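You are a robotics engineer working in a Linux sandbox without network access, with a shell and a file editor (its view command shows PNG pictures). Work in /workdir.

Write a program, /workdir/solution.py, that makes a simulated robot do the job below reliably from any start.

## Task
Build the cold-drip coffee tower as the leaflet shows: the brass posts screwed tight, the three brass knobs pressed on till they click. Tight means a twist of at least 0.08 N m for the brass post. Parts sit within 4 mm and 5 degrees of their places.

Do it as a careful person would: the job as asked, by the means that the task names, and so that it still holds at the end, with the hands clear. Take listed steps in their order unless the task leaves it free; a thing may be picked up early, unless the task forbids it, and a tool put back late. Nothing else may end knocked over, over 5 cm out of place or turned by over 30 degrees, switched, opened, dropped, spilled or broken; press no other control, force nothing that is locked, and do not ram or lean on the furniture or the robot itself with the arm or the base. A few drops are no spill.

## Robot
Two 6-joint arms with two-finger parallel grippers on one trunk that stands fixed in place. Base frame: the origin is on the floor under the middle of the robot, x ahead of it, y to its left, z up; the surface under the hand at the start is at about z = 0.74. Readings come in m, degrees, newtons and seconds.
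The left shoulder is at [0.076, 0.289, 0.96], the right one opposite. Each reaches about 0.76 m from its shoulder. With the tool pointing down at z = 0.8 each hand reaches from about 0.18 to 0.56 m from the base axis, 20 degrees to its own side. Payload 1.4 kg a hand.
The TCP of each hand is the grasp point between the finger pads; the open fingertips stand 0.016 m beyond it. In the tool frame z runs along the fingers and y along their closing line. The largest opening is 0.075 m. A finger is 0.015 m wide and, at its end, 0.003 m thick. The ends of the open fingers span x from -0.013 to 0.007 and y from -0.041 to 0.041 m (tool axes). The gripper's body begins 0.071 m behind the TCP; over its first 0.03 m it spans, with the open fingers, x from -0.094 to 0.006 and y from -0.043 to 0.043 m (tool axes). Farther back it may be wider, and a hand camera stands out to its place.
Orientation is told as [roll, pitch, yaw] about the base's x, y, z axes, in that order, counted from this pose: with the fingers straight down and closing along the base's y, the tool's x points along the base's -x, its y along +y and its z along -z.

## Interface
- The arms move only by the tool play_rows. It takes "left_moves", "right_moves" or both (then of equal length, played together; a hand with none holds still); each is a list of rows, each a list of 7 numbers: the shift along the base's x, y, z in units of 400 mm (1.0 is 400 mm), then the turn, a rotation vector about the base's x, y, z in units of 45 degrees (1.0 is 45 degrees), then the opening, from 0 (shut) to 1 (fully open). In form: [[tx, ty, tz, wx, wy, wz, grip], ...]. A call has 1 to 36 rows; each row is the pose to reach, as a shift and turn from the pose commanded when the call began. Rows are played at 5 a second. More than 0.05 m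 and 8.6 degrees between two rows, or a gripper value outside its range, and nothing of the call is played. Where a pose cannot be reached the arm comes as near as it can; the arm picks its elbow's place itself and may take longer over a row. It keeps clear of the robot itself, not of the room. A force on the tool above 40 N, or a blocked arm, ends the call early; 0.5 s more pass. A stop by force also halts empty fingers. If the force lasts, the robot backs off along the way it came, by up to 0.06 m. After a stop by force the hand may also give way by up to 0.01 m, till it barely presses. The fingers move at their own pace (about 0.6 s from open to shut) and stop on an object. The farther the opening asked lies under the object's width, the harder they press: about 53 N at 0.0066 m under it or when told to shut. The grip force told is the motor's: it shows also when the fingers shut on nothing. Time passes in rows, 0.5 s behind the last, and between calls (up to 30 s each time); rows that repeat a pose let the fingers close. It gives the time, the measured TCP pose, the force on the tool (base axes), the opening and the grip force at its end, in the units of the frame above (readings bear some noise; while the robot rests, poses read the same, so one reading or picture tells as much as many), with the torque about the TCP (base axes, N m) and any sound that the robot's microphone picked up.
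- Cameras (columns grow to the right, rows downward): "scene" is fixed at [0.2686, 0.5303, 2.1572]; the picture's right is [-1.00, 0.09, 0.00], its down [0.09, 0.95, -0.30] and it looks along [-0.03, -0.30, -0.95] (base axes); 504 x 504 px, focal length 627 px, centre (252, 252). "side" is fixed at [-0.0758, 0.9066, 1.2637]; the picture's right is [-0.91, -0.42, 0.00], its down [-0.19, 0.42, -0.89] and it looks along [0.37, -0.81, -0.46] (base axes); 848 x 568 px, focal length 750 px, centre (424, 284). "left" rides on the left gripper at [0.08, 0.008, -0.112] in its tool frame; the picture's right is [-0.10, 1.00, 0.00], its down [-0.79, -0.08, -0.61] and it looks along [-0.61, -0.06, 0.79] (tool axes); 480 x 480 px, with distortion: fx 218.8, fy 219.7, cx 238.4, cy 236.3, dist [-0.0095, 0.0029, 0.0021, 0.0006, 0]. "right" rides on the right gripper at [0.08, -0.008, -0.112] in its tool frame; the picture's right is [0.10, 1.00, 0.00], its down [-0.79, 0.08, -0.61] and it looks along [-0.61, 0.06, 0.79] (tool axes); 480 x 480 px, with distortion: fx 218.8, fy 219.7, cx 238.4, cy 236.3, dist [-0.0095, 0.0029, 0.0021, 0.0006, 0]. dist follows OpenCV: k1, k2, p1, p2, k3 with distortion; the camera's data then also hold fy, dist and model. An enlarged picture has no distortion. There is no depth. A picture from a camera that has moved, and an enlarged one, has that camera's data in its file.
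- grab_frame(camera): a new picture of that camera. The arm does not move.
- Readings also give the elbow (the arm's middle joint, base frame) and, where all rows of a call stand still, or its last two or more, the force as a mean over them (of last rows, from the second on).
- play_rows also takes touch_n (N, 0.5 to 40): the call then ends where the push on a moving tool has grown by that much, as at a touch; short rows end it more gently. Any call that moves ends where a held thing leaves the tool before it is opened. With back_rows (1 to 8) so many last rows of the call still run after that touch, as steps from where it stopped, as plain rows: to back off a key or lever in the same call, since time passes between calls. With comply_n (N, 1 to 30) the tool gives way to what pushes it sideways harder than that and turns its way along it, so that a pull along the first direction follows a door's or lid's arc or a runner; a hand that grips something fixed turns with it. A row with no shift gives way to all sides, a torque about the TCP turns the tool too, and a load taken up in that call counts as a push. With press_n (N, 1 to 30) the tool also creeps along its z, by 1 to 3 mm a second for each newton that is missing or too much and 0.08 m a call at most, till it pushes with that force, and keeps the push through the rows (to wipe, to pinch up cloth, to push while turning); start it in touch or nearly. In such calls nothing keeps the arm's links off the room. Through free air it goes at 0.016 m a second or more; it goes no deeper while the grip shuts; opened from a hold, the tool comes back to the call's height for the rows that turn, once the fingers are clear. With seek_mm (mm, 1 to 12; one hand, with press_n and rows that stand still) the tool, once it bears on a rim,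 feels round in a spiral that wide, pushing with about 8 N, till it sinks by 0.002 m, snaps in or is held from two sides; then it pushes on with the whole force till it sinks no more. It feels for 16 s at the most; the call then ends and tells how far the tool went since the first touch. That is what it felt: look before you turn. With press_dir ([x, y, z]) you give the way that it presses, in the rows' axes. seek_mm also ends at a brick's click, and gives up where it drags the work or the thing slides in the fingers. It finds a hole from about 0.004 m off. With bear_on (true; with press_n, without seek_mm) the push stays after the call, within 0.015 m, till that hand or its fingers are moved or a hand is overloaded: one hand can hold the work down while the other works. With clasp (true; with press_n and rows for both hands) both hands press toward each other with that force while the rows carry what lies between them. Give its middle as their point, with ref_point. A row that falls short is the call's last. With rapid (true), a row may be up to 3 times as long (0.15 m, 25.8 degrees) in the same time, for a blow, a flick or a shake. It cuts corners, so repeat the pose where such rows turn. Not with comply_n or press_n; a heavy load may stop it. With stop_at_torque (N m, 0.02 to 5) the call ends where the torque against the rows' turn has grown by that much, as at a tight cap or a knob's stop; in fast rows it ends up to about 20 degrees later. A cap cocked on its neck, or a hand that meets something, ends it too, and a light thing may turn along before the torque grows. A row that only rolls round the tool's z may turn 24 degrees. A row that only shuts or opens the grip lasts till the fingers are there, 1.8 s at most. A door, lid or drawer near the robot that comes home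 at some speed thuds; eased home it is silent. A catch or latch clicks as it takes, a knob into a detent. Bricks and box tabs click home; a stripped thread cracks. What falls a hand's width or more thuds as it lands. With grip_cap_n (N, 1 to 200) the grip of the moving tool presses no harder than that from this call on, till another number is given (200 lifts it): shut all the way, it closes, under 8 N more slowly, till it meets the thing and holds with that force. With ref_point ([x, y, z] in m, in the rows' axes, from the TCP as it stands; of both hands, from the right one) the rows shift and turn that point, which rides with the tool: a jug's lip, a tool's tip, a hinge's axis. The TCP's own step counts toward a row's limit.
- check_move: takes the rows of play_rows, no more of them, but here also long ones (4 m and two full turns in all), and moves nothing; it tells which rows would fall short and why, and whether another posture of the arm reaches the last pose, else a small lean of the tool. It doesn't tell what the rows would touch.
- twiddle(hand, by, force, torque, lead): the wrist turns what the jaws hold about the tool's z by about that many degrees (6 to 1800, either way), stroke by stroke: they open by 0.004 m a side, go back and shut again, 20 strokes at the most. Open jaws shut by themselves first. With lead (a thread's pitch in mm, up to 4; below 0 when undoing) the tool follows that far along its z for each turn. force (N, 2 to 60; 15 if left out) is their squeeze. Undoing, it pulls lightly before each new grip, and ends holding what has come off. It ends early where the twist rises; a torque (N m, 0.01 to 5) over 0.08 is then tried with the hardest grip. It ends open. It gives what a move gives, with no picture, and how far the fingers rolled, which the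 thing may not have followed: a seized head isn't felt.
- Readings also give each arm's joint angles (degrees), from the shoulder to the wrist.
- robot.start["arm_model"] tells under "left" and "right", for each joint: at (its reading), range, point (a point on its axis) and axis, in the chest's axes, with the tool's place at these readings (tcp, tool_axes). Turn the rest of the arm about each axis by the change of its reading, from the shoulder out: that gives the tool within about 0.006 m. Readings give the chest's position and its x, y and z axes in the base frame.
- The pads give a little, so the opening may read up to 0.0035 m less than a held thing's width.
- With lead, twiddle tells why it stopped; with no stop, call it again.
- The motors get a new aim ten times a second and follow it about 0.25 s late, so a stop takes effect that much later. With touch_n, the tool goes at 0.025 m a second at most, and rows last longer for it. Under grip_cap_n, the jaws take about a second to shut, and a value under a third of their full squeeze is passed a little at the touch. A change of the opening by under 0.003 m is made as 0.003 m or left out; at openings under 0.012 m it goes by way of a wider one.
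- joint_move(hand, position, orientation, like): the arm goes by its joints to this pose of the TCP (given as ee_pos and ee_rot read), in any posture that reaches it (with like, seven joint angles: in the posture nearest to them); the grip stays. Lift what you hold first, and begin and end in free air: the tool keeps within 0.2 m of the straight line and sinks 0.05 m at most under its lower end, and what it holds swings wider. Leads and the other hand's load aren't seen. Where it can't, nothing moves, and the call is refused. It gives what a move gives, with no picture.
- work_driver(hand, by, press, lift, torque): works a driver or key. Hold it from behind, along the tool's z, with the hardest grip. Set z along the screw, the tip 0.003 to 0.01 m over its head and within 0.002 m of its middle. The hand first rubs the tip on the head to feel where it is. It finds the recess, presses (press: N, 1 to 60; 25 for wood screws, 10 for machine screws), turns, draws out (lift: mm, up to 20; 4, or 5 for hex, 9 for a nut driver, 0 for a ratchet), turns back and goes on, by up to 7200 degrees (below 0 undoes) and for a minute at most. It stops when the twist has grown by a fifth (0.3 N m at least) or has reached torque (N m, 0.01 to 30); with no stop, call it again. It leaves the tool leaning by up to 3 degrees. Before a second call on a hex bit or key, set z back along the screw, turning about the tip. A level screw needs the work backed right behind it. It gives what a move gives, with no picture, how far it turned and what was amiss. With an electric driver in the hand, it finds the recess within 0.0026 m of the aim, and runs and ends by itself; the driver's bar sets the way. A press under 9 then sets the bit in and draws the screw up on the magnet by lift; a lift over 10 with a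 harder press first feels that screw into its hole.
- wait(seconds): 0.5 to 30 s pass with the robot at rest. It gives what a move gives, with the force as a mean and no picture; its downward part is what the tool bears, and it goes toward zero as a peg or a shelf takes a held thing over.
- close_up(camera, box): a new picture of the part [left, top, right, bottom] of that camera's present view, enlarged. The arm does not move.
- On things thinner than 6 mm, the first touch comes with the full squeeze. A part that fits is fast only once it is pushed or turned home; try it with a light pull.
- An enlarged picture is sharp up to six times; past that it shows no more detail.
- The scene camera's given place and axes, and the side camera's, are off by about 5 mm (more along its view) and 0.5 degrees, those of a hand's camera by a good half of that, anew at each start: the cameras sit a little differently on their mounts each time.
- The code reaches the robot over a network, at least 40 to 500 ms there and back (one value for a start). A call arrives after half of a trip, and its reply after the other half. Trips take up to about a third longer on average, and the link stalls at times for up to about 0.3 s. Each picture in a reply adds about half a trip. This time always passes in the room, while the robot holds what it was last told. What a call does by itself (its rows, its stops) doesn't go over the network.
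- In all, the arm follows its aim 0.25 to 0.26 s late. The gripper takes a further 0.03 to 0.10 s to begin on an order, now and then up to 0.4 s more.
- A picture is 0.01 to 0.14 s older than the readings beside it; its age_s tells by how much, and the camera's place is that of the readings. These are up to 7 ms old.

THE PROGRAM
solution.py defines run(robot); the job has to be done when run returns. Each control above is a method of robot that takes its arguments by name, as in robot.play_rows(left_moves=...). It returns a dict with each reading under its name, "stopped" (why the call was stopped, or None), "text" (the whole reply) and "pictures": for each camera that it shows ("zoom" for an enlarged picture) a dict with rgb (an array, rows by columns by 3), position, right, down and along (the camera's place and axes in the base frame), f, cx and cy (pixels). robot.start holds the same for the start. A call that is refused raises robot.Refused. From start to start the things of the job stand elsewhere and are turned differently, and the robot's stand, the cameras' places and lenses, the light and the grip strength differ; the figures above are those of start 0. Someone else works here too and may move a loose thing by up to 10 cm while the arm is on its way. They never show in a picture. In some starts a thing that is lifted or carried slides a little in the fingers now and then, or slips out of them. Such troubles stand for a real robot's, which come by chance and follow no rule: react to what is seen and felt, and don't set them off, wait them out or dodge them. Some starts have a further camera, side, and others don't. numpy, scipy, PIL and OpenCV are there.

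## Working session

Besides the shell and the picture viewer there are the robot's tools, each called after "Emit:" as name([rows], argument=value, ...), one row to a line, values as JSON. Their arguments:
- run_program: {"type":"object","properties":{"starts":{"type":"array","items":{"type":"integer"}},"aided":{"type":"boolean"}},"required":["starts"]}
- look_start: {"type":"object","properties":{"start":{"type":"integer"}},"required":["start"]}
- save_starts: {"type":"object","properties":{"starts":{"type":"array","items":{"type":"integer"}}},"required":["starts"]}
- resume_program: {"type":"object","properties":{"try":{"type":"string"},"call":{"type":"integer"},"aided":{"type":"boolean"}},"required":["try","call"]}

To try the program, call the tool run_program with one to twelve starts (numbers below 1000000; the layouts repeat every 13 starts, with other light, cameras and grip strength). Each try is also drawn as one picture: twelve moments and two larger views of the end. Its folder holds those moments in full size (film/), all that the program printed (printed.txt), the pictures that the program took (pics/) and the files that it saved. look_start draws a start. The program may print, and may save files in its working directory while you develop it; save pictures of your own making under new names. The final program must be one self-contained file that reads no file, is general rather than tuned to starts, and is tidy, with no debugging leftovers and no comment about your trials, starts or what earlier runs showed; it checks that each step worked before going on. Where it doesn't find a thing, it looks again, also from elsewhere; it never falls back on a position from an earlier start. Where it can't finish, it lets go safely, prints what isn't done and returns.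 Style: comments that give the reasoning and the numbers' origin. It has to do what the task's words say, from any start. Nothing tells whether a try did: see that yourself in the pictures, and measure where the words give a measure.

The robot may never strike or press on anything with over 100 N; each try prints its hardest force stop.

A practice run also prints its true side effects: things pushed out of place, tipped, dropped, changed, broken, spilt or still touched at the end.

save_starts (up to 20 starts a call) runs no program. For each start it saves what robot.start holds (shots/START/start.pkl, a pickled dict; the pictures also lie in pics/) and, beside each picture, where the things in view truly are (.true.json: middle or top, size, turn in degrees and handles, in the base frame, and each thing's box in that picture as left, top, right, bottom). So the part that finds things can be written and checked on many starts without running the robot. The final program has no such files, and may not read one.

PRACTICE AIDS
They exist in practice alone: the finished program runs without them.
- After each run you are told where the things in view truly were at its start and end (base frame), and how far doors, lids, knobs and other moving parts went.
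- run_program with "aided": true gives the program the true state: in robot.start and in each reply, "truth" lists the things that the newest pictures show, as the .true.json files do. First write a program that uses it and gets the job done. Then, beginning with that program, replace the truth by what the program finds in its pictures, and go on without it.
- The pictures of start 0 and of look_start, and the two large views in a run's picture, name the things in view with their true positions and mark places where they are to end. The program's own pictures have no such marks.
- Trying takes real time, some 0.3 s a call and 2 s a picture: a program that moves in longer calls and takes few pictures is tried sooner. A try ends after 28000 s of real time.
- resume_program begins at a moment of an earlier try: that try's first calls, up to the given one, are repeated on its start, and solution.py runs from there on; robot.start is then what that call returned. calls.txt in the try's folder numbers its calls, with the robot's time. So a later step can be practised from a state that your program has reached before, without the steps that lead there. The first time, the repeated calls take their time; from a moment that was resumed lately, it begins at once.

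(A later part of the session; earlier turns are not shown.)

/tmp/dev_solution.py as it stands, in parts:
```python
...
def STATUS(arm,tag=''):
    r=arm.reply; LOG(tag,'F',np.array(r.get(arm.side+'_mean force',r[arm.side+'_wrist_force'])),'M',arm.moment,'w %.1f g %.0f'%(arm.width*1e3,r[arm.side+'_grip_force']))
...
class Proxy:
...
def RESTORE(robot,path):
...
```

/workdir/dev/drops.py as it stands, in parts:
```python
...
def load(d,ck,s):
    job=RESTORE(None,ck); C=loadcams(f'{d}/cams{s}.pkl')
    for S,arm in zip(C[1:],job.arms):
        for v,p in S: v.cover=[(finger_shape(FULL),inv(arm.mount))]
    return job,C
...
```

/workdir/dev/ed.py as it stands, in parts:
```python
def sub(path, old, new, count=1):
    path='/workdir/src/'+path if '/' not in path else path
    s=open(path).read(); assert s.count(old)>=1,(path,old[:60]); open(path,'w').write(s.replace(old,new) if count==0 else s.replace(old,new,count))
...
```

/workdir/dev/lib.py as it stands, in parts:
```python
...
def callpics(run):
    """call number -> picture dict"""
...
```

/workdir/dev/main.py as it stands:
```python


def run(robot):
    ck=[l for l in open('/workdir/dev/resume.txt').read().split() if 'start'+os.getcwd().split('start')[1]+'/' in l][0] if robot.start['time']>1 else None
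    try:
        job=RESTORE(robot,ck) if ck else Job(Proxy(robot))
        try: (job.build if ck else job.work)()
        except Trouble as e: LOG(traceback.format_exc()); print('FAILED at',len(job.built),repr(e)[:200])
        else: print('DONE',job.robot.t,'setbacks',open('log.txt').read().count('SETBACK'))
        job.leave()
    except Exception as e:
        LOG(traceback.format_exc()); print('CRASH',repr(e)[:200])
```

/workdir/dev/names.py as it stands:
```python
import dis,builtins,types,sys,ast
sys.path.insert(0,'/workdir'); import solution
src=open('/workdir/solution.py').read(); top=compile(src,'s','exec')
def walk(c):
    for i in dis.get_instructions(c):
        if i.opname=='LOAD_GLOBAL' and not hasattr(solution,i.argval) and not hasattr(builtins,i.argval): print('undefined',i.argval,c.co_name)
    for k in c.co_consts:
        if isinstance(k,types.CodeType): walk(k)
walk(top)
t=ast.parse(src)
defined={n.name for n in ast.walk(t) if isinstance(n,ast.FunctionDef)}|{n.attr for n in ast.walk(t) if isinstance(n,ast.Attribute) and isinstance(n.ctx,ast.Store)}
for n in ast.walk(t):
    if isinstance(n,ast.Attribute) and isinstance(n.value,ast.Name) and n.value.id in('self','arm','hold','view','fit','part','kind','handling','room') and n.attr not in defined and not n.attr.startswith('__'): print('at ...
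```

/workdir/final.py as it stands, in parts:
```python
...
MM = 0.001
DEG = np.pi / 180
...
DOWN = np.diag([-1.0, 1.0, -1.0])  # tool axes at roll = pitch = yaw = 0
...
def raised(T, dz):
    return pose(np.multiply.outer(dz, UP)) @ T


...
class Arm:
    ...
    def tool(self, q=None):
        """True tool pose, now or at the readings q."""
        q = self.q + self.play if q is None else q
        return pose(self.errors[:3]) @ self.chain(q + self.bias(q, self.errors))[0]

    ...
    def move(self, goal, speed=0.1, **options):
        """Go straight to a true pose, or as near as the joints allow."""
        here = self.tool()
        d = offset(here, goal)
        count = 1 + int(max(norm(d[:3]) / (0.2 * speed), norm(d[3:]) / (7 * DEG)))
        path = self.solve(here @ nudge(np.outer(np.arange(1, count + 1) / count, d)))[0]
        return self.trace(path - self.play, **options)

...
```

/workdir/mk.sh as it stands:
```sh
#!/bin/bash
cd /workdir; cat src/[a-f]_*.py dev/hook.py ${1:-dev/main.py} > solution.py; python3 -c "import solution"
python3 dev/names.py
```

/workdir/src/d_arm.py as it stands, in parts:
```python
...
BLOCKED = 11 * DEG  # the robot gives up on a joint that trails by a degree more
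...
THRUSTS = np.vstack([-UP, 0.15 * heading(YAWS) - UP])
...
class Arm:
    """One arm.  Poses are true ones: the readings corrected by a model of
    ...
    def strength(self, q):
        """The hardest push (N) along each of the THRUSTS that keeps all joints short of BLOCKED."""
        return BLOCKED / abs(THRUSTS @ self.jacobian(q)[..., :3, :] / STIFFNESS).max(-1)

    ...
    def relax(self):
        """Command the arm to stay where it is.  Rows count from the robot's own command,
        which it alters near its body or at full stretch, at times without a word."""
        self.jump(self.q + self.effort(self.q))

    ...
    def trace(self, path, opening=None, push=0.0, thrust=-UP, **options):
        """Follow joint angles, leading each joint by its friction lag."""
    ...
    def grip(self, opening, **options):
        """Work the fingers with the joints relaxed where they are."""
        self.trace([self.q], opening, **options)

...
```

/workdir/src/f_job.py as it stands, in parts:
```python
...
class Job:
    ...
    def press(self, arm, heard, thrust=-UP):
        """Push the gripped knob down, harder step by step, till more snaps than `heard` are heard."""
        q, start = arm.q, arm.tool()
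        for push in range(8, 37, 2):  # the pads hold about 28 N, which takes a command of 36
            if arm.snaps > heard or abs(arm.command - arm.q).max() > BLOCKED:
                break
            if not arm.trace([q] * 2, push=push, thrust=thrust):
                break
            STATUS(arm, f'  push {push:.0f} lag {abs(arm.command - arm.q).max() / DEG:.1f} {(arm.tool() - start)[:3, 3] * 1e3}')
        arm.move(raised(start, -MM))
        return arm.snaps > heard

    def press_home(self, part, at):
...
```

Emit:
resume_program(try="042_start178", call=1000, aided=true)

```text
start 178: the program ran to its end; ended at 1629 s after 7 calls; force stops 0; side effects: none; picture: runs/043_start178/film.png
truly, at the start (base frame, m): tower base middle [0.537, -0.046, 0.754], turned -98.0 degrees; black post middle [0.401, 0.305, 0.799], turned -93.0 degrees; black post middle [0.398, 0.253, 0.799], turned -93.0 degrees; black post middle [0.396, 0.202, 0.799], turned -93.0 degrees; dark shelf middle [0.572, 0.171, 0.745], turned -91.0 degrees; pale shelf middle [0.566, 0.345, 0.745], turned -89.0 degrees; glass carafe middle [0.602, -0.221, 0.774], turned -48.0 degrees; grounds cup middle [0.417, -0.239, 0.764], turned -151.0 degrees; drip screen middle [0.401, -0.047, 0.75], turned -3.0 degrees; blue water tank middle [0.574, -0.31, 0.779], turned 8.0 degrees; tank lid middle [0.482, -0.399, 0.755], turned 36.0 degrees; brass post middle [0.456, 0.303, 0.81], turned -93.0 degrees; brass knob middle [0.648, -0.014, 0.75], turned 124.0 degrees; brass post middle [0.454, 0.251, 0.81], turned -93.0 degrees; brass knob middle [0.374, 0.011, 0.75], turned 115.0 degrees; brass post middle [0.452, 0.199, 0.81], turned -93.0 degrees
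truly, at the end (base frame, m): tower base middle [0.533, -0.048, 0.754], turned -101.0 degrees; black post middle [0.498, 0.011, 0.903], turned -125.0 degrees; black post middle [0.479, -0.091, 0.903], turned -123.0 degrees; black post middle [0.577, -0.057, 0.903], turned -123.0 degrees; dark shelf middle [0.533, -0.048, 0.853], turned -101.0 degrees; pale shelf middle [0.533, -0.049, 0.935], turned -101.0 degrees; glass carafe middle [0.517, -0.046, 0.792], turned 20.0 degrees; grounds cup middle [0.518, -0.044, 0.864], turned -113.0 degrees; drip screen middle [0.52, -0.044, 0.887], turned -45.0 degrees; blue water tank middle [0.574, -0.31, 0.779], turned 8.0 degrees; tank lid middle [0.482, -0.399, 0.755], turned 36.0 degrees; brass post middle [0.499, 0.012, 0.814], turned -131.0 degrees; brass knob middle [0.648, -0.014, 0.75], turned 124.0 degrees; brass post middle [0.577, -0.057, 0.814], turned -122.0 degrees; brass knob middle [0.711, -0.001, 0.749], turned 66.0 degrees; brass post middle [0.479, -0.09, 0.814], turned -135.0 degrees
{'stopped': None, 'right_ee_pos': [0.58, -0.0533, 0.9825], 'right_ee_rot': [-6.5, -40.1, 37.2], 'right_wrist_force': [-0.2, -0.1, 0.1], 'right_moment': [0.03, 0.08, 0.01], 'right_width': 0.0164, 'right_grip_force': 59.0, 'right_joint angles': [25.8, 44.2, 0.0, 49.6, 45.7, 89.1, -8.7], 'right_elbow': [0.2441, -0.211, 1.1488], "right joints allow a turn about the tool's z of": [130.0, -110.0]}
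a [{'name': 'brass knob', 'centre': [0.648, -0.014, 0.75], 'size': [0.018, 0.018, 0.02], 'yaw': 124.0, 'tilt': 0, 'foot_top_z': [0.74, 0.76]}, {'name': 'brass knob', 'centre': [0.584, -0.054, 0.966], 'size': [0.018, 0.018, 0.02], 'yaw': 105.0, 'tilt': 2, 'foot_top_z': [0.955, 0.976]}]
time: 1626.7
left_ee_pos: [0.0757, 0.4967, 0.9913]
left_ee_rot: [-0.1, -0.5, 80.2]
left_wrist_force: [-0.6, 0.9, 0.0]
left_mean force: [-0.28, 0.99, 0.36]
left_moment: [0.05, 0.0, -0.01]
left_width: 0.0355
left_grip_force: 0.1
left_joint angles: [-84.6, -7.1, 0.0, 108.7, 78.0, 89.9, -4.4]
left_elbow: [0.0589, 0.2871, 1.222]
right_ee_pos: [0.5806, -0.0539, 0.9826]
right_ee_rot: [-6.6, -40.2, 37.2]
right_wrist_force: [-3.6, -1.7, -1.9]
right_mean force: [-2.78, -1.38, -1.36]
right_moment: [0.01, 0.05, 0.02]
right_width: 0.0265
right_grip_force: 0.1
right_joint angles: [25.7, 44.2, 0.0, 49.5, 45.
b [{'name': 'brass knob', 'centre': [0.648, -0.014, 0.75], 'size': [0.018, 0.018, 0.02], 'yaw': 124.0, 'tilt': 0, 'foot_top_z': [0.74, 0.76]}, {'name': 'brass knob', 'centre': [0.711, -0.001, 0.749], 'size': [0.018, 0.018, 0.02], 'yaw': 66.0, 'tilt': 88, 'foot_top_z': [0.736, 0.761]}]
```

```bash
cd /workdir; ls runs/043_start178 runs/042_start178/pics | head -20; ls runs/042_start178/pics | grep -E "^0?9[789]" ; cat dev/shots.py
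```

```text
runs/042_start178/pics:
000_left.json
000_left.png
000_right.json
000_right.png
000_scene.json
000_scene.png
000_side.json
000_side.png
003_zoom.json
003_zoom.png
004_zoom.json
004_zoom.png
006_zoom.json
006_zoom.png
007_zoom.json
007_zoom.png
008_zoom.json
008_zoom.png
009_zoom.json
097_zoom.json
097_zoom.png
098_zoom.json
098_zoom.png
099_zoom.json
099_zoom.png
971_zoom.json
971_zoom.png
972_zoom.json
972_zoom.png
976_zoom.json
976_zoom.png
977_zoom.json
977_zoom.png
985_zoom.json
985_zoom.png
986_zoom.json
986_zoom.png
989_zoom.json
989_zoom.png
exec(open('/workdir/dev/lib.py').read())
ims=[]
for a in sys.argv[2:]:
    run,ns=a.split(':'); pic=callpics(run); calls=[int(l.split()[0]) for l in open(f'runs/{run}/calls.txt') if 'close_up' in l]
    for n in ns.split(','):
        k=max(c for c in calls if c<=int(n)); im=cv2.resize(pic(k).rgb[:,:,::-1],(320,320)); cv2.putText(im,f'{run[9:]} {k}',(3,16),0,.55,(0,0,255),2); ims.append(im)
c=int(sys.argv[1]); ims+=[0*ims[0]]*(-len(ims)%c)
cv2.imwrite('pics/a.png',np.vstack([np.hstack(ims[k:k+c]) for k in range(0,len(ims),c)]))
```

```bash
cd /workdir; python3 - <<'E'
exec(open('/workdir/dev/lib.py').read())
pic=callpics('042_start178'); ims=[]
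for k in (980,984,985,989,990):
    try: im=cv2.resize(pic(k).rgb[:,:,::-1],(480,480)); cv2.putText(im,str(k),(3,16),0,.55,(0,0,255),2); ims.append(im)
    except Exception as e: print(k,e)
ims.append(cv2.resize(cv2.imread('runs/043_start178/my_a.png'),(480,480)))
ims+=[0*ims[0]]*(-len(ims)%3)
cv2.imwrite('pics/a.png',np.vstack([np.hstack(ims[k:k+3]) for k in range(0,len(ims),3)]))
E
sed -n 965,1003p runs/042_start178/calls.txt | tr '\n' ';'
```

```text
980 980 is not in list
965 1560.7 s close_up;966 1569.9 s play_rows;967 1574.7 s play_rows;968 1582.8 s play_rows;969 1584.2 s wait;970 1584.5 s close_up;971 1585.0 s check_move;972 1586.0 s play_rows;973 1587.4 s play_rows;974 1588.4 s play_rows;975 1589.4 s play_rows;976 1590.5 s play_rows;977 1591.5 s play_rows;978 1593.0 s play_rows;979 1594.6 s play_rows;980 1596.0 s wait;981 1596.2 s close_up;982 1603.6 s play_rows;983 1605.0 s wait;984 1605.3 s close_up;985 1605.8 s close_up;986 1606.7 s check_move;987 1607.8 s play_rows;988 1609.2 s wait;989 1609.5 s close_up;990 1610.0 s close_up;991 1611.7 s play_rows;992 1612.7 s play_rows;993 1614.3 s play_rows;994 1615.7 s play_rows;995 1616.9 s play_rows;996 1618.1 s play_rows;997 1619.3 s play_rows;998 1620.5 s play_rows;999 1621.7 s play_rows;1000 1623.3 s play_rows;1001 1624.8 s play_rows;1002 1626.2 s play_rows;1003 1627.5 s wait;
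```

View /workdir/pics/a.png

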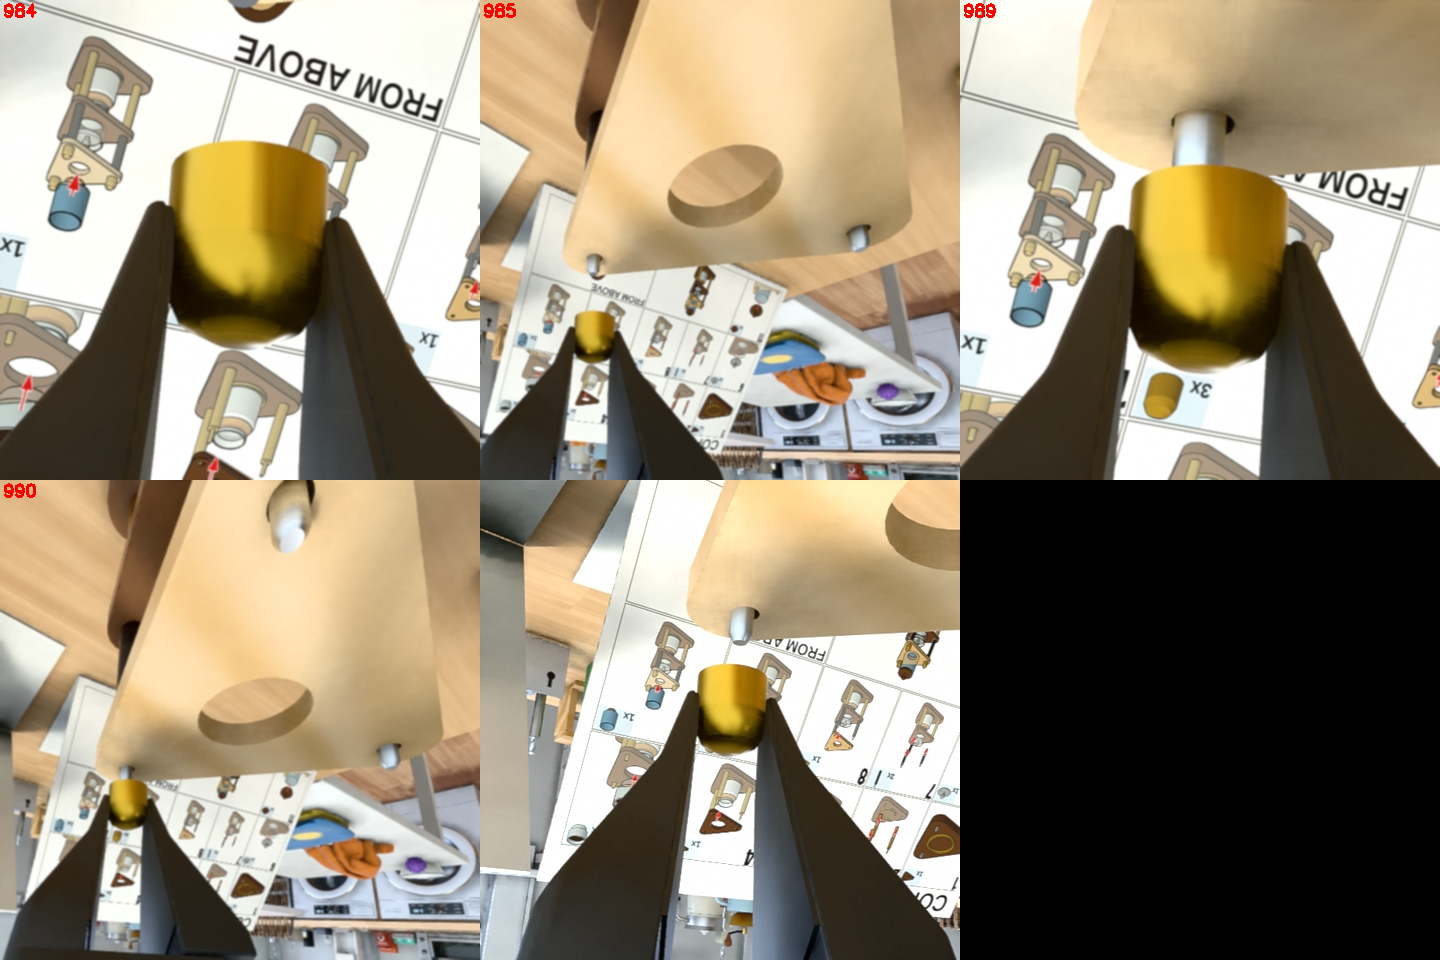

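```bash
cd /workdir; python3 - <<'E'
exec(open('/workdir/dev/lib.py').read())
pic=callpics('042_start178')
job=RESTORE(None,'runs/039_start152/'+[f for f in os.listdir('runs/039_start152') if f.startswith('ck12')][0]); arm=job.arms[1]
for k in (984,989,1004,1117,1134):
    T=pic(k).told@inv(arm.told_mount); print(k,T[:3,3]*1e3,Rotation.from_matrix(T[:3,:3]@DOWN).as_euler('xyz',degrees=True))
E
cat runs/043_start178/calls.txt | tail -12; grep -h "ASTRAY\|SHORT" runs/039_*/log.txt runs/032_*/log.txt runs/030_*/log.txt | cut -c1-200 | head -40
```

```text
984 [573.48 -55.36 996.56] [ -4.84 -38.8   35.68]
989 [572.85 -57.   977.03] [ -4.75 -38.35  34.99]
1004 [ 584.92  -51.17 1013.8 ] [ -6.37 -40.21  37.1 ]
1117 [572.23 -57.85 974.51] [ -5.03 -38.25  35.58]
1134 [574.46 -56.77 995.74] [ -4.86 -38.04  34.79]
996 1618.1 s play_rows
997 1619.3 s play_rows
998 1620.5 s play_rows
999 1621.7 s play_rows
1000 1623.3 s play_rows
1001 1624.6 s wait
1002 1624.9 s close_up
1003 1625.4 s grab_frame
1004 1626.7 s play_rows
1005 1628.1 s wait
1006 1628.4 s close_up
1007 1628.8 s grab_frame
```

```bash
cd /workdir; cat > dev/an101.py <<'E'
import glob,re,pickle,numpy as np
np.set_printoptions(precision=1,suppress=True,linewidth=200)
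def it(f):
    with open(f,'rb') as o:
        while True:
            try: yield pickle.load(o)
            except EOFError: return
for f in sorted(glob.glob('runs/029_start*/log.txt')+glob.glob('runs/03[029]_start*/log.txt')):
    d=f[:-8]; L=open(f).read().split('\n')
    P=[(int(l[1:].split()[0]),int(m[1]),float(m[2])) for l in L if (m:=re.search(r'push (\d+) lag ([\d.]+)',l))]
    if not P: continue
    R={n:(k,kw,r) for n,k,kw,r in it(d+'/rec.pkl')}
    groups=[]
    for p in P:
        if p[1]==8: groups.append([])
        groups[-1].append(p)
    for g in groups:
        a,b=g[0][0]-1,g[-1][0]+1
        if b not in R or a not in R: continue
        side='left' if 'left_moves' in R[g[0][0]][1] else 'right'
        stop=R[b][2]['stopped']
        if stop: b+=2
        snap=any(R[n][2].get('heard') for n in range(a,b+1) if n in R)
        dz=(np.array(R[b][2][side+'_ee_pos'])-R[a][2][side+'_ee_pos'])*1e3
        if dz[2]>0.8 or not snap: print(d[5:],b,g[-1][1:],'snap' if snap else 'NO','stop' if stop else '',dz,R[b][2][side+'_wrist_force'],len(R[b][1][side+'_moves']),R[b][2]['stopped'])
E
python3 dev/an101.py
```

```text
029_start100 920 (20, 11.5) NO  [ 1.2 -0.5  0.6] [-6.6, -6.0, -4.2] 4 None
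029_start100 986 (14, 10.5) NO stop [ 0.9 -0.9  0.3] [2.1, -2.2, 2.7] 1 None
029_start101 1034 (18, 11.2) NO  [ 1.6 -1.8  0.3] [1.8, 0.4, -2.0] 3 None
029_start113 883 (16, 11.2) NO  [1.5 0.1 1.7] [8.3, 3.3, 2.8] 4 None
029_start114 890 (24, 12.0) snap  [2.3 0.4 2.9] [-0.8, 0.0, -1.7] 4 None
029_start114 933 (20, 11.9) NO  [ 2.  -0.5  0.4] [1.2, -1.3, -0.5] 4 None
029_start87 972 (12, 10.3) NO stop [1.5 0.8 0. ] [-2.1, 0.3, 0.3] 1 None
029_start88 1402 (18, 11.5) NO  [ 2.1 -0.1  0. ] [-6.2, 1.8, -2.8] 3 None
030_start119 840 (14, 7.1) snap  [0.9 1.6 1.7] [2.7, -2.7, -1.0] 3 None
030_start124 866 (18, 5.7) snap  [-0.8 -1.5  1.3] [5.9, -7.8, 2.4] 2 None
030_start125 978 (22, 11.4) NO  [1.2 1.7 0. ] [-5.6, -2.8, -3.4] 4 None
030_start126 894 (16, 11.2) NO  [ 0.7 -0.2  1. ] [4.0, 0.8, 0.8] 3 None
030_start126 1000 (14, 11.2) NO  [-0.4 -0.5  1.1] [-1.0, 1.6, -2.5] 3 None
032_start132 1016 (22, 11.2) NO  [-0.8  0.3  0.9] [2.1, 0.7, 0.2] 4 None
032_start133 936 (22, 11.7) NO  [ 1.7 -1.5  0.8] [0.6, -0.9, -0.7] 4 None
032_start141 827 (22, 12.1) NO  [0.6 0.3 1.1] [3.9, 5.6, 0.7] 4 None
032_start145 916 (20, 11.7) NO  [ 0.9 -1.4  0.4] [-0.2, 0.5, -0.9] 4 None
039_start151 994 (18, 11.6) NO  [ 1.9 -0.6  0.2] [0.9, 1.6, -0.5] 3 None
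039_start152 1009 (22, 12.3) NO  [0.8 1.  3. ] [0.8, 0.0, -1.7] 4 None
039_start152 1079 (14, 11.3) NO  [2.4 2.2 1. ] [-2.3, 1.4, -1.8] 3 None
039_start153 906 (18, 11.1) NO  [ 1.5 -0.5  0.2] [1.5, 0.1, -2.4] 3 None
039_start157 935 (20, 11.2) NO  [ 3.3 -0.8  1.7] [-8.5, -5.5, -3.6] 4 None
039_start159 850 (22, 11.8) NO  [ 1.6 -0.9  0.8] [-2.9, 1.2, -2.6] 4 None
```

```bash
cd /workdir; cat > dev/m_178.py <<'E'


def run(robot):
    s=robot.start
    print(s['text'][-900:])
    first=dict(s); first['pictures']=pickle.load(open('/workdir/runs/039_start152/first.pkl','rb'))['pictures']
    if 'arm_model' not in s: first['arm_model']=pickle.load(open('/workdir/runs/039_start152/first.pkl','rb'))['arm_model']
    p=Proxy(robot,999); p.start=first
    arm=Arm(p,'right'); arm.opening=0; arm.load=.3
    def truth(tag):
        r=robot.close_up(camera='right',box=[150,130,330,310]); cv2.imwrite(f'my_{tag}.png',r['pictures']['zoom']['rgb'][:,:,::-1])
        print(tag,[(t['name'],t['centre'],t['tilt']) for t in r.get('truth',[]) if t['name'] in('brass knob','pale shelf','tower base')])
    print(robot.check_move(right_moves=[[0,0,0,0,0,0,0]])['text'][:400])
    truth('a'); print(arm.q/DEG)
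    arm.relax(); print('relaxed',arm.reply['stopped'],arm.q/DEG,arm.reply['right_ee_pos'],arm.reply['right_wrist_force']); truth('b')
    q=arm.q; S=arm.strength(q); th=THRUSTS[S.argmax()]; print(S[0],S.max(),th)
    for push in range(8,37,2):
        if arm.snaps or abs(arm.command-arm.q).max()>BLOCKED: break
        ok=arm.trace([q]*2,push=push,thrust=th); r=arm.reply
        print(push,(arm.command-arm.q)/DEG,r['right_ee_pos'],r['right_mean force'] if 'right_mean force' in r else r['right_wrist_force'],r.get('heard'),r['stopped'])
        if not ok: break
        if push in(16,22): truth(f'p{push}')
    truth('c'); arm.trace([q]); print(arm.reply['right_ee_pos']); truth('d'); arm.grip(.027); truth('e')
E
./mk.sh dev/m_178.py
```

```text
attr? fit any 1144
```

Emit:
resume_program(try="042_start178", call=999, aided=true)

```text
start 178: the program ran to its end; ended at 1641 s after 21 calls; force stops 0; side effects: none; picture: runs/044_start178/film.png
truly, at the start (base frame, m): tower base middle [0.537, -0.046, 0.754], turned -98.0 degrees; black post middle [0.401, 0.305, 0.799], turned -93.0 degrees; black post middle [0.398, 0.253, 0.799], turned -93.0 degrees; black post middle [0.396, 0.202, 0.799], turned -93.0 degrees; dark shelf middle [0.572, 0.171, 0.745], turned -91.0 degrees; pale shelf middle [0.566, 0.345, 0.745], turned -89.0 degrees; glass carafe middle [0.602, -0.221, 0.774], turned -48.0 degrees; grounds cup middle [0.417, -0.239, 0.764], turned -151.0 degrees; drip screen middle [0.401, -0.047, 0.75], turned -3.0 degrees; blue water tank middle [0.574, -0.31, 0.779], turned 8.0 degrees; tank lid middle [0.482, -0.399, 0.755], turned 36.0 degrees; brass post middle [0.456, 0.303, 0.81], turned -93.0 degrees; brass knob middle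 [0.648, -0.014, 0.75], turned 124.0 degrees; brass post middle [0.454, 0.251, 0.81], turned -93.0 degrees; brass knob middle [0.374, 0.011, 0.75], turned 115.0 degrees; brass post middle [0.452, 0.199, 0.81], turned -93.0 degrees
truly, at the end (base frame, m): tower base middle [0.533, -0.048, 0.754], turned -101.0 degrees; black post middle [0.498, 0.011, 0.903], turned -125.0 degrees; black post middle [0.479, -0.091, 0.903], turned -123.0 degrees; black post middle [0.577, -0.057, 0.903], turned -124.0 degrees; dark shelf middle [0.533, -0.048, 0.853], turned -101.0 degrees; pale shelf middle [0.533, -0.048, 0.935], turned -101.0 degrees; glass carafe middle [0.517, -0.046, 0.792], turned 20.0 degrees; grounds cup middle [0.518, -0.044, 0.864], turned -113.0 degrees; drip screen middle [0.52, -0.044, 0.887], turned -45.0 degrees; blue water tank middle [0.574, -0.31, 0.779], turned 8.0 degrees; tank lid middle [0.482, -0.399, 0.755], turned 36.0 degrees; brass post middle [0.498, 0.012, 0.814], turned -131.0 degrees; brass knob middle [0.648, -0.014, 0.75], turned 124.0 degrees; brass post middle [0.577, -0.057, 0.814], turned -122.0 degrees; brass knob middle [0.577, -0.057, 0.95], turned 104.0 degrees; brass post middle [0.479, -0.09, 0.814], turned -135.0 degrees
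ow: [0.2441, -0.211, 1.1478]
right joints allow a turn about the tool's z of: [130.0, -110.0]
chest position: [-0.0004, -0.0001, 0.9601]
chest axes: [[1.0, 0.0, 0.0003], [0.0, 1.0, 0.0], [-0.0003, 0.0, 1.0]]
every row is in reach
a [('tower base', [0.533, -0.048, 0.754], 0), ('pale shelf', [0.533, -0.048, 0.935], 0), ('brass knob', [0.648, -0.014, 0.75], 0), ('brass knob', [0.578, -0.056, 0.951], 1)]
[25.81 44.53 52.28 45.77 88.7  -8.3 ]
relaxed None [25.78 44.23 52.18 44.76 88.91 -8.3 ] [0.5754, -0.0545, 0.9672] [-7.0, -4.4, -0.5]
b [('tower base', [0.533, -0.048, 0.754], 0), ('pale shelf', [0.533, -0.048, 0.935], 0), ('brass knob', [0.648, -0.014, 0.75], 0), ('brass knob', [0.579, -0.055, 0.952], 0)]
16.41764360497379 22.62666097176847 [ 0.13  0.07 -1.  ]
8 [ 0.11  2.91  1.89  3.43 -0.1   0.13] [0.5748, -0.0552, 0.9655] [-6.4, -3.1, 3.7] None None
10 [0.13 2.7  2.33 3.94 0.23 0.16] [0.5752, -0.0551, 0.9654] [-4.2, -2.2, 5.5] None None
12 [0.02 3.45 2.82 4.88 0.18 0.1 ] [0.5745, -0.054, 0.9649] [0.4, 0.4, 10.0] None None
14 [ 0.05  4.21  3.26  5.83  0.12 -0.23] [0.5745, -0.0543, 0.9643] [0.8, 0.1, 12.3] None None
16 [ 0.07  4.98  3.69  6.85  0.17 -0.19] [0.5744, -0.0542, 0.9638] [1.9, 1.0, 14.0] None None
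p16 [('tower base', [0.533, -0.048, 0.754], 0), ('pale shelf', [0.534, -0.048, 0.935], 0), ('brass knob', [0.648, -0.014, 0.75], 0), ('brass knob', [0.579, -0.055, 0.951], 0)]
18 [ 0.05  5.71  3.59  7.74  0.12 -0.16] [0.5738, -0.0541, 0.9627] [0.0, -1.1, 13.5] None None
20 [-0.    6.45  4.08  8.64  0.06 -0.12] [0.5733, -0.0537, 0.962] [-2.1, -0.2, 15.4] None None
22 [-0.1   7.29  4.16  9.98  0.01 -0.03] [0.5727, -0.0525, 0.9606] [0.7, -0.6, 18.6] None None
p22 [('tower base', [0.533, -0.048, 0.754], 0), ('pale shelf', [0.534, -0.048, 0.935], 0), ('brass knob', [0.648, -0.014, 0.75], 0), ('brass knob', [0.58, -0.055, 0.951], 0)]
24 [ 0.11 -0.08 -0.03 -0.16 -0.   -0.  ] [0.5769, -0.055, 0.9673] [-1.4, -0.3, 0.5] None None
c [('tower base', [0.533, -0.048, 0.754], 0), ('pale shelf', [0.534, -0.047, 0.936], 1), ('brass knob', [0.648, -0.014, 0.75], 0), ('brass knob', [0.58, -0.055, 0.95], 1)]
[0.5751, -0.0531, 0.9681]
d [('tower base', [0.533, -0.048, 0.754], 0), ('pale shelf', [0.534, -0.048, 0.936], 1), ('brass knob', [0.648, -0.014, 0.75], 0), ('brass knob', [0.579, -0.055, 0.95], 2)]
e [('tower base', [0.533, -0.048, 0.754], 0), ('pale shelf', [0.533, -0.048, 0.935], 0), ('brass knob', [0.648, -0.014, 0.75], 0), ('brass knob', [0.577, -0.057, 0.95], 0)]
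```

```bash
cd /workdir; head -30 runs/044_start178/printed.txt; cat runs/044_start178/log.txt; tail -24 runs/044_start178/calls.txt | tr '\n' ';'
```

```text
time: 1621.7
left_ee_pos: [0.0758, 0.4968, 0.9913]
left_ee_rot: [-0.1, -0.5, 80.2]
left_wrist_force: [-0.7, 0.9, -0.4]
left_moment: [0.04, 0.01, 0.02]
left_width: 0.0355
left_grip_force: 0.0
left_joint angles: [-84.6, -7.1, 0.0, 108.6, 78.0, 89.9, -4.4]
left_elbow: [0.0589, 0.2871, 1.222]
right_ee_pos: [0.5713, -0.0555, 0.9616]
right_ee_rot: [-5.0, -37.2, 36.2]
right_wrist_force: [-3.5, -1.5, 14.6]
right_moment: [0.14, -0.06, -0.04]
right_width: 0.0164
right_grip_force: 59.0
right_joint angles: [25.8, 44.5, 0.0, 52.3, 45.8, 88.7, -8.3]
right_elbow: [0.2441, -0.211, 1.1478]
right joints allow a turn about the tool's z of: [130.0, -110.0]
chest position: [-0.0004, -0.0001, 0.9601]
chest axes: [[1.0, 0.0, 0.0003], [0.0, 1.0, 0.0], [-0.0003, 0.0, 1.0]]
every row is in reach
a [('tower base', [0.533, -0.048, 0.754], 0), ('pale shelf', [0.533, -0.048, 0.935], 0), ('brass knob', [0.648, -0.014, 0.75], 0), ('brass knob', [0.578, -0.056, 0.951], 1)]
[25.81 44.53 52.28 45.77 88.7  -8.3 ]
relaxed None [25.78 44.23 52.18 44.76 88.91 -8.3 ] [0.5754, -0.0545, 0.9672] [-7.0, -4.4, -0.5]
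b [('tower base', [0.533, -0.048, 0.754], 0), ('pale shelf', [0.533, -0.048, 0.935], 0), ('brass knob', [0.648, -0.014, 0.75], 0), ('brass knob', [0.579, -0.055, 0.952], 0)]
16.41764360497379 22.62666097176847 [ 0.13  0.07 -1.  ]
8 [ 0.11  2.91  1.89  3.43 -0.1   0.13] [0.5748, -0.0552, 0.9655] [-6.4, -3.1, 3.7] None None
10 [0.13 2.7  2.33 3.94 0.23 0.16] [0.5752, -0.0551, 0.9654] [-4.2, -2.2, 5.5] None None
12 [0.02 3.45 2.82 4.88 0.18 0.1 ] [0.5745, -0.054, 0.9649] [0.4, 0.4, 10.0] None None
14 [ 0.05  4.21  3.26  5.83  0.12 -0.23] [0.5745, -0.0543, 0.9643] [0.8, 0.1, 12.3] None None
[1009 1636] !! STOPPED stopped in row 2 (right hand): the arm was blocked; the commanded pose is now the measured
[1009 1636] !! HEARD snap
997 1619.3 s play_rows;998 1620.5 s play_rows;999 1621.7 s play_rows;1000 1622.0 s check_move;1001 1622.2 s close_up;1002 1623.5 s joint_move;1003 1623.8 s close_up;1004 1625.3 s play_rows;1005 1626.5 s play_rows;1006 1627.7 s play_rows;1007 1628.9 s play_rows;1008 1630.1 s play_rows;1009 1630.4 s close_up;1010 1631.8 s play_rows;1011 1632.9 s play_rows;1012 1634.1 s play_rows;1013 1634.4 s close_up;1014 1636.3 s play_rows;1015 1637.3 s joint_move;1016 1637.5 s close_up;1017 1638.7 s play_rows;1018 1639.0 s close_up;1019 1640.6 s play_rows;1020 1640.9 s close_up;
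```

```bash
cd /workdir; cat > /tmp/e2.py <<'E'
exec(open('dev/ed.py').read())
sub('f_job.py','''        arm.move(raised(start, -MM))
        return arm.snaps > heard
''','''        # So long a way back may overshoot and draw the knob off, hence some push is left till the arm relaxes.
        arm.trace([q], push=5)
        arm.relax()
        STATUS(arm, f'  eased {(arm.tool() - start)[:3, 3] * 1e3}')
        return arm.snaps > heard
''')
E
python3 /tmp/e2.py; cat dev/final.py; ./mk.sh; cp -r src src_045
```

```text
import ast,glob,re
src=''.join(open(f).read() for f in sorted(glob.glob('/workdir/src/[a-f]_*.py')))
HOOKS={'LOG','STATUS','SNAP','DUMP','CHECKPOINT'}
def hook(v):
    if isinstance(v,ast.BoolOp): v=v.values[-1]
    if isinstance(v,ast.ListComp): v=v.elt
    return isinstance(v,ast.Call) and isinstance(v.func,ast.Name) and v.func.id in HOOKS
drop=set()
for n in ast.walk(ast.parse(src)):
    if isinstance(n,ast.Expr) and hook(n.value): drop|=set(range(n.lineno,n.end_lineno+1))
out=''.join(l for k,l in enumerate(src.splitlines(True),1) if k not in drop)
out=re.sub(r'\n+(# -{20,} \w[^\n]*\n)',r'\n\n\n\1',out)
ast.parse(out); assert not re.search(r'\b(LOG|STATUS|SNAP|DUMP|CHECKPOINT|U6)\b',out)
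open('/workdir/final.py','w').write(out)
L=out.splitlines(); print(len(L),'lines')
for k,l in enumerate(L,1):
    if len(l)>120: print(k,len(l),l.strip()[:70])
t=ast.parse(out)
# unused names
loads={n.id for n in ast.walk(t) if isinstance(n,ast.Name) and isinstance(n.ctx,ast.Load)}|{n.attr for n in ast.walk(t) if isinstance(n,ast.Attribute) and isinstance(n.ctx,ast.Load)}
for n in ast.walk(t):
    if isinstance(n,(ast.FunctionDef,ast.ClassDef)) and n.name not in loads and n.name not in('run','__init__'): print('unused def',n.name)
    if isinstance(n,ast.Attribute) and isinstance(n.ctx,ast.Store) and n.attr not in loads: print('unused attr',n.attr)
    if isinstance(n,ast.Name) and isinstance(n.ctx,ast.Store) and n.id not in loads and n.id!='_': print('unused name',n.id)
    if isinstance(n,ast.FunctionDef):
        ld={m.id for m in ast.walk(n) if isinstance(m,ast.Name) and isinstance(m.ctx,ast.Load)}
        for v in {m.id for m in ast.walk(n) if isinstance(m,ast.Name) and isinstance(m.ctx,ast.Store)}|{a.arg for a in n.args.args}:
            if v not in ld and v not in('_','self'): print('unused local',n.name,v)
attr? fit any 1144
```

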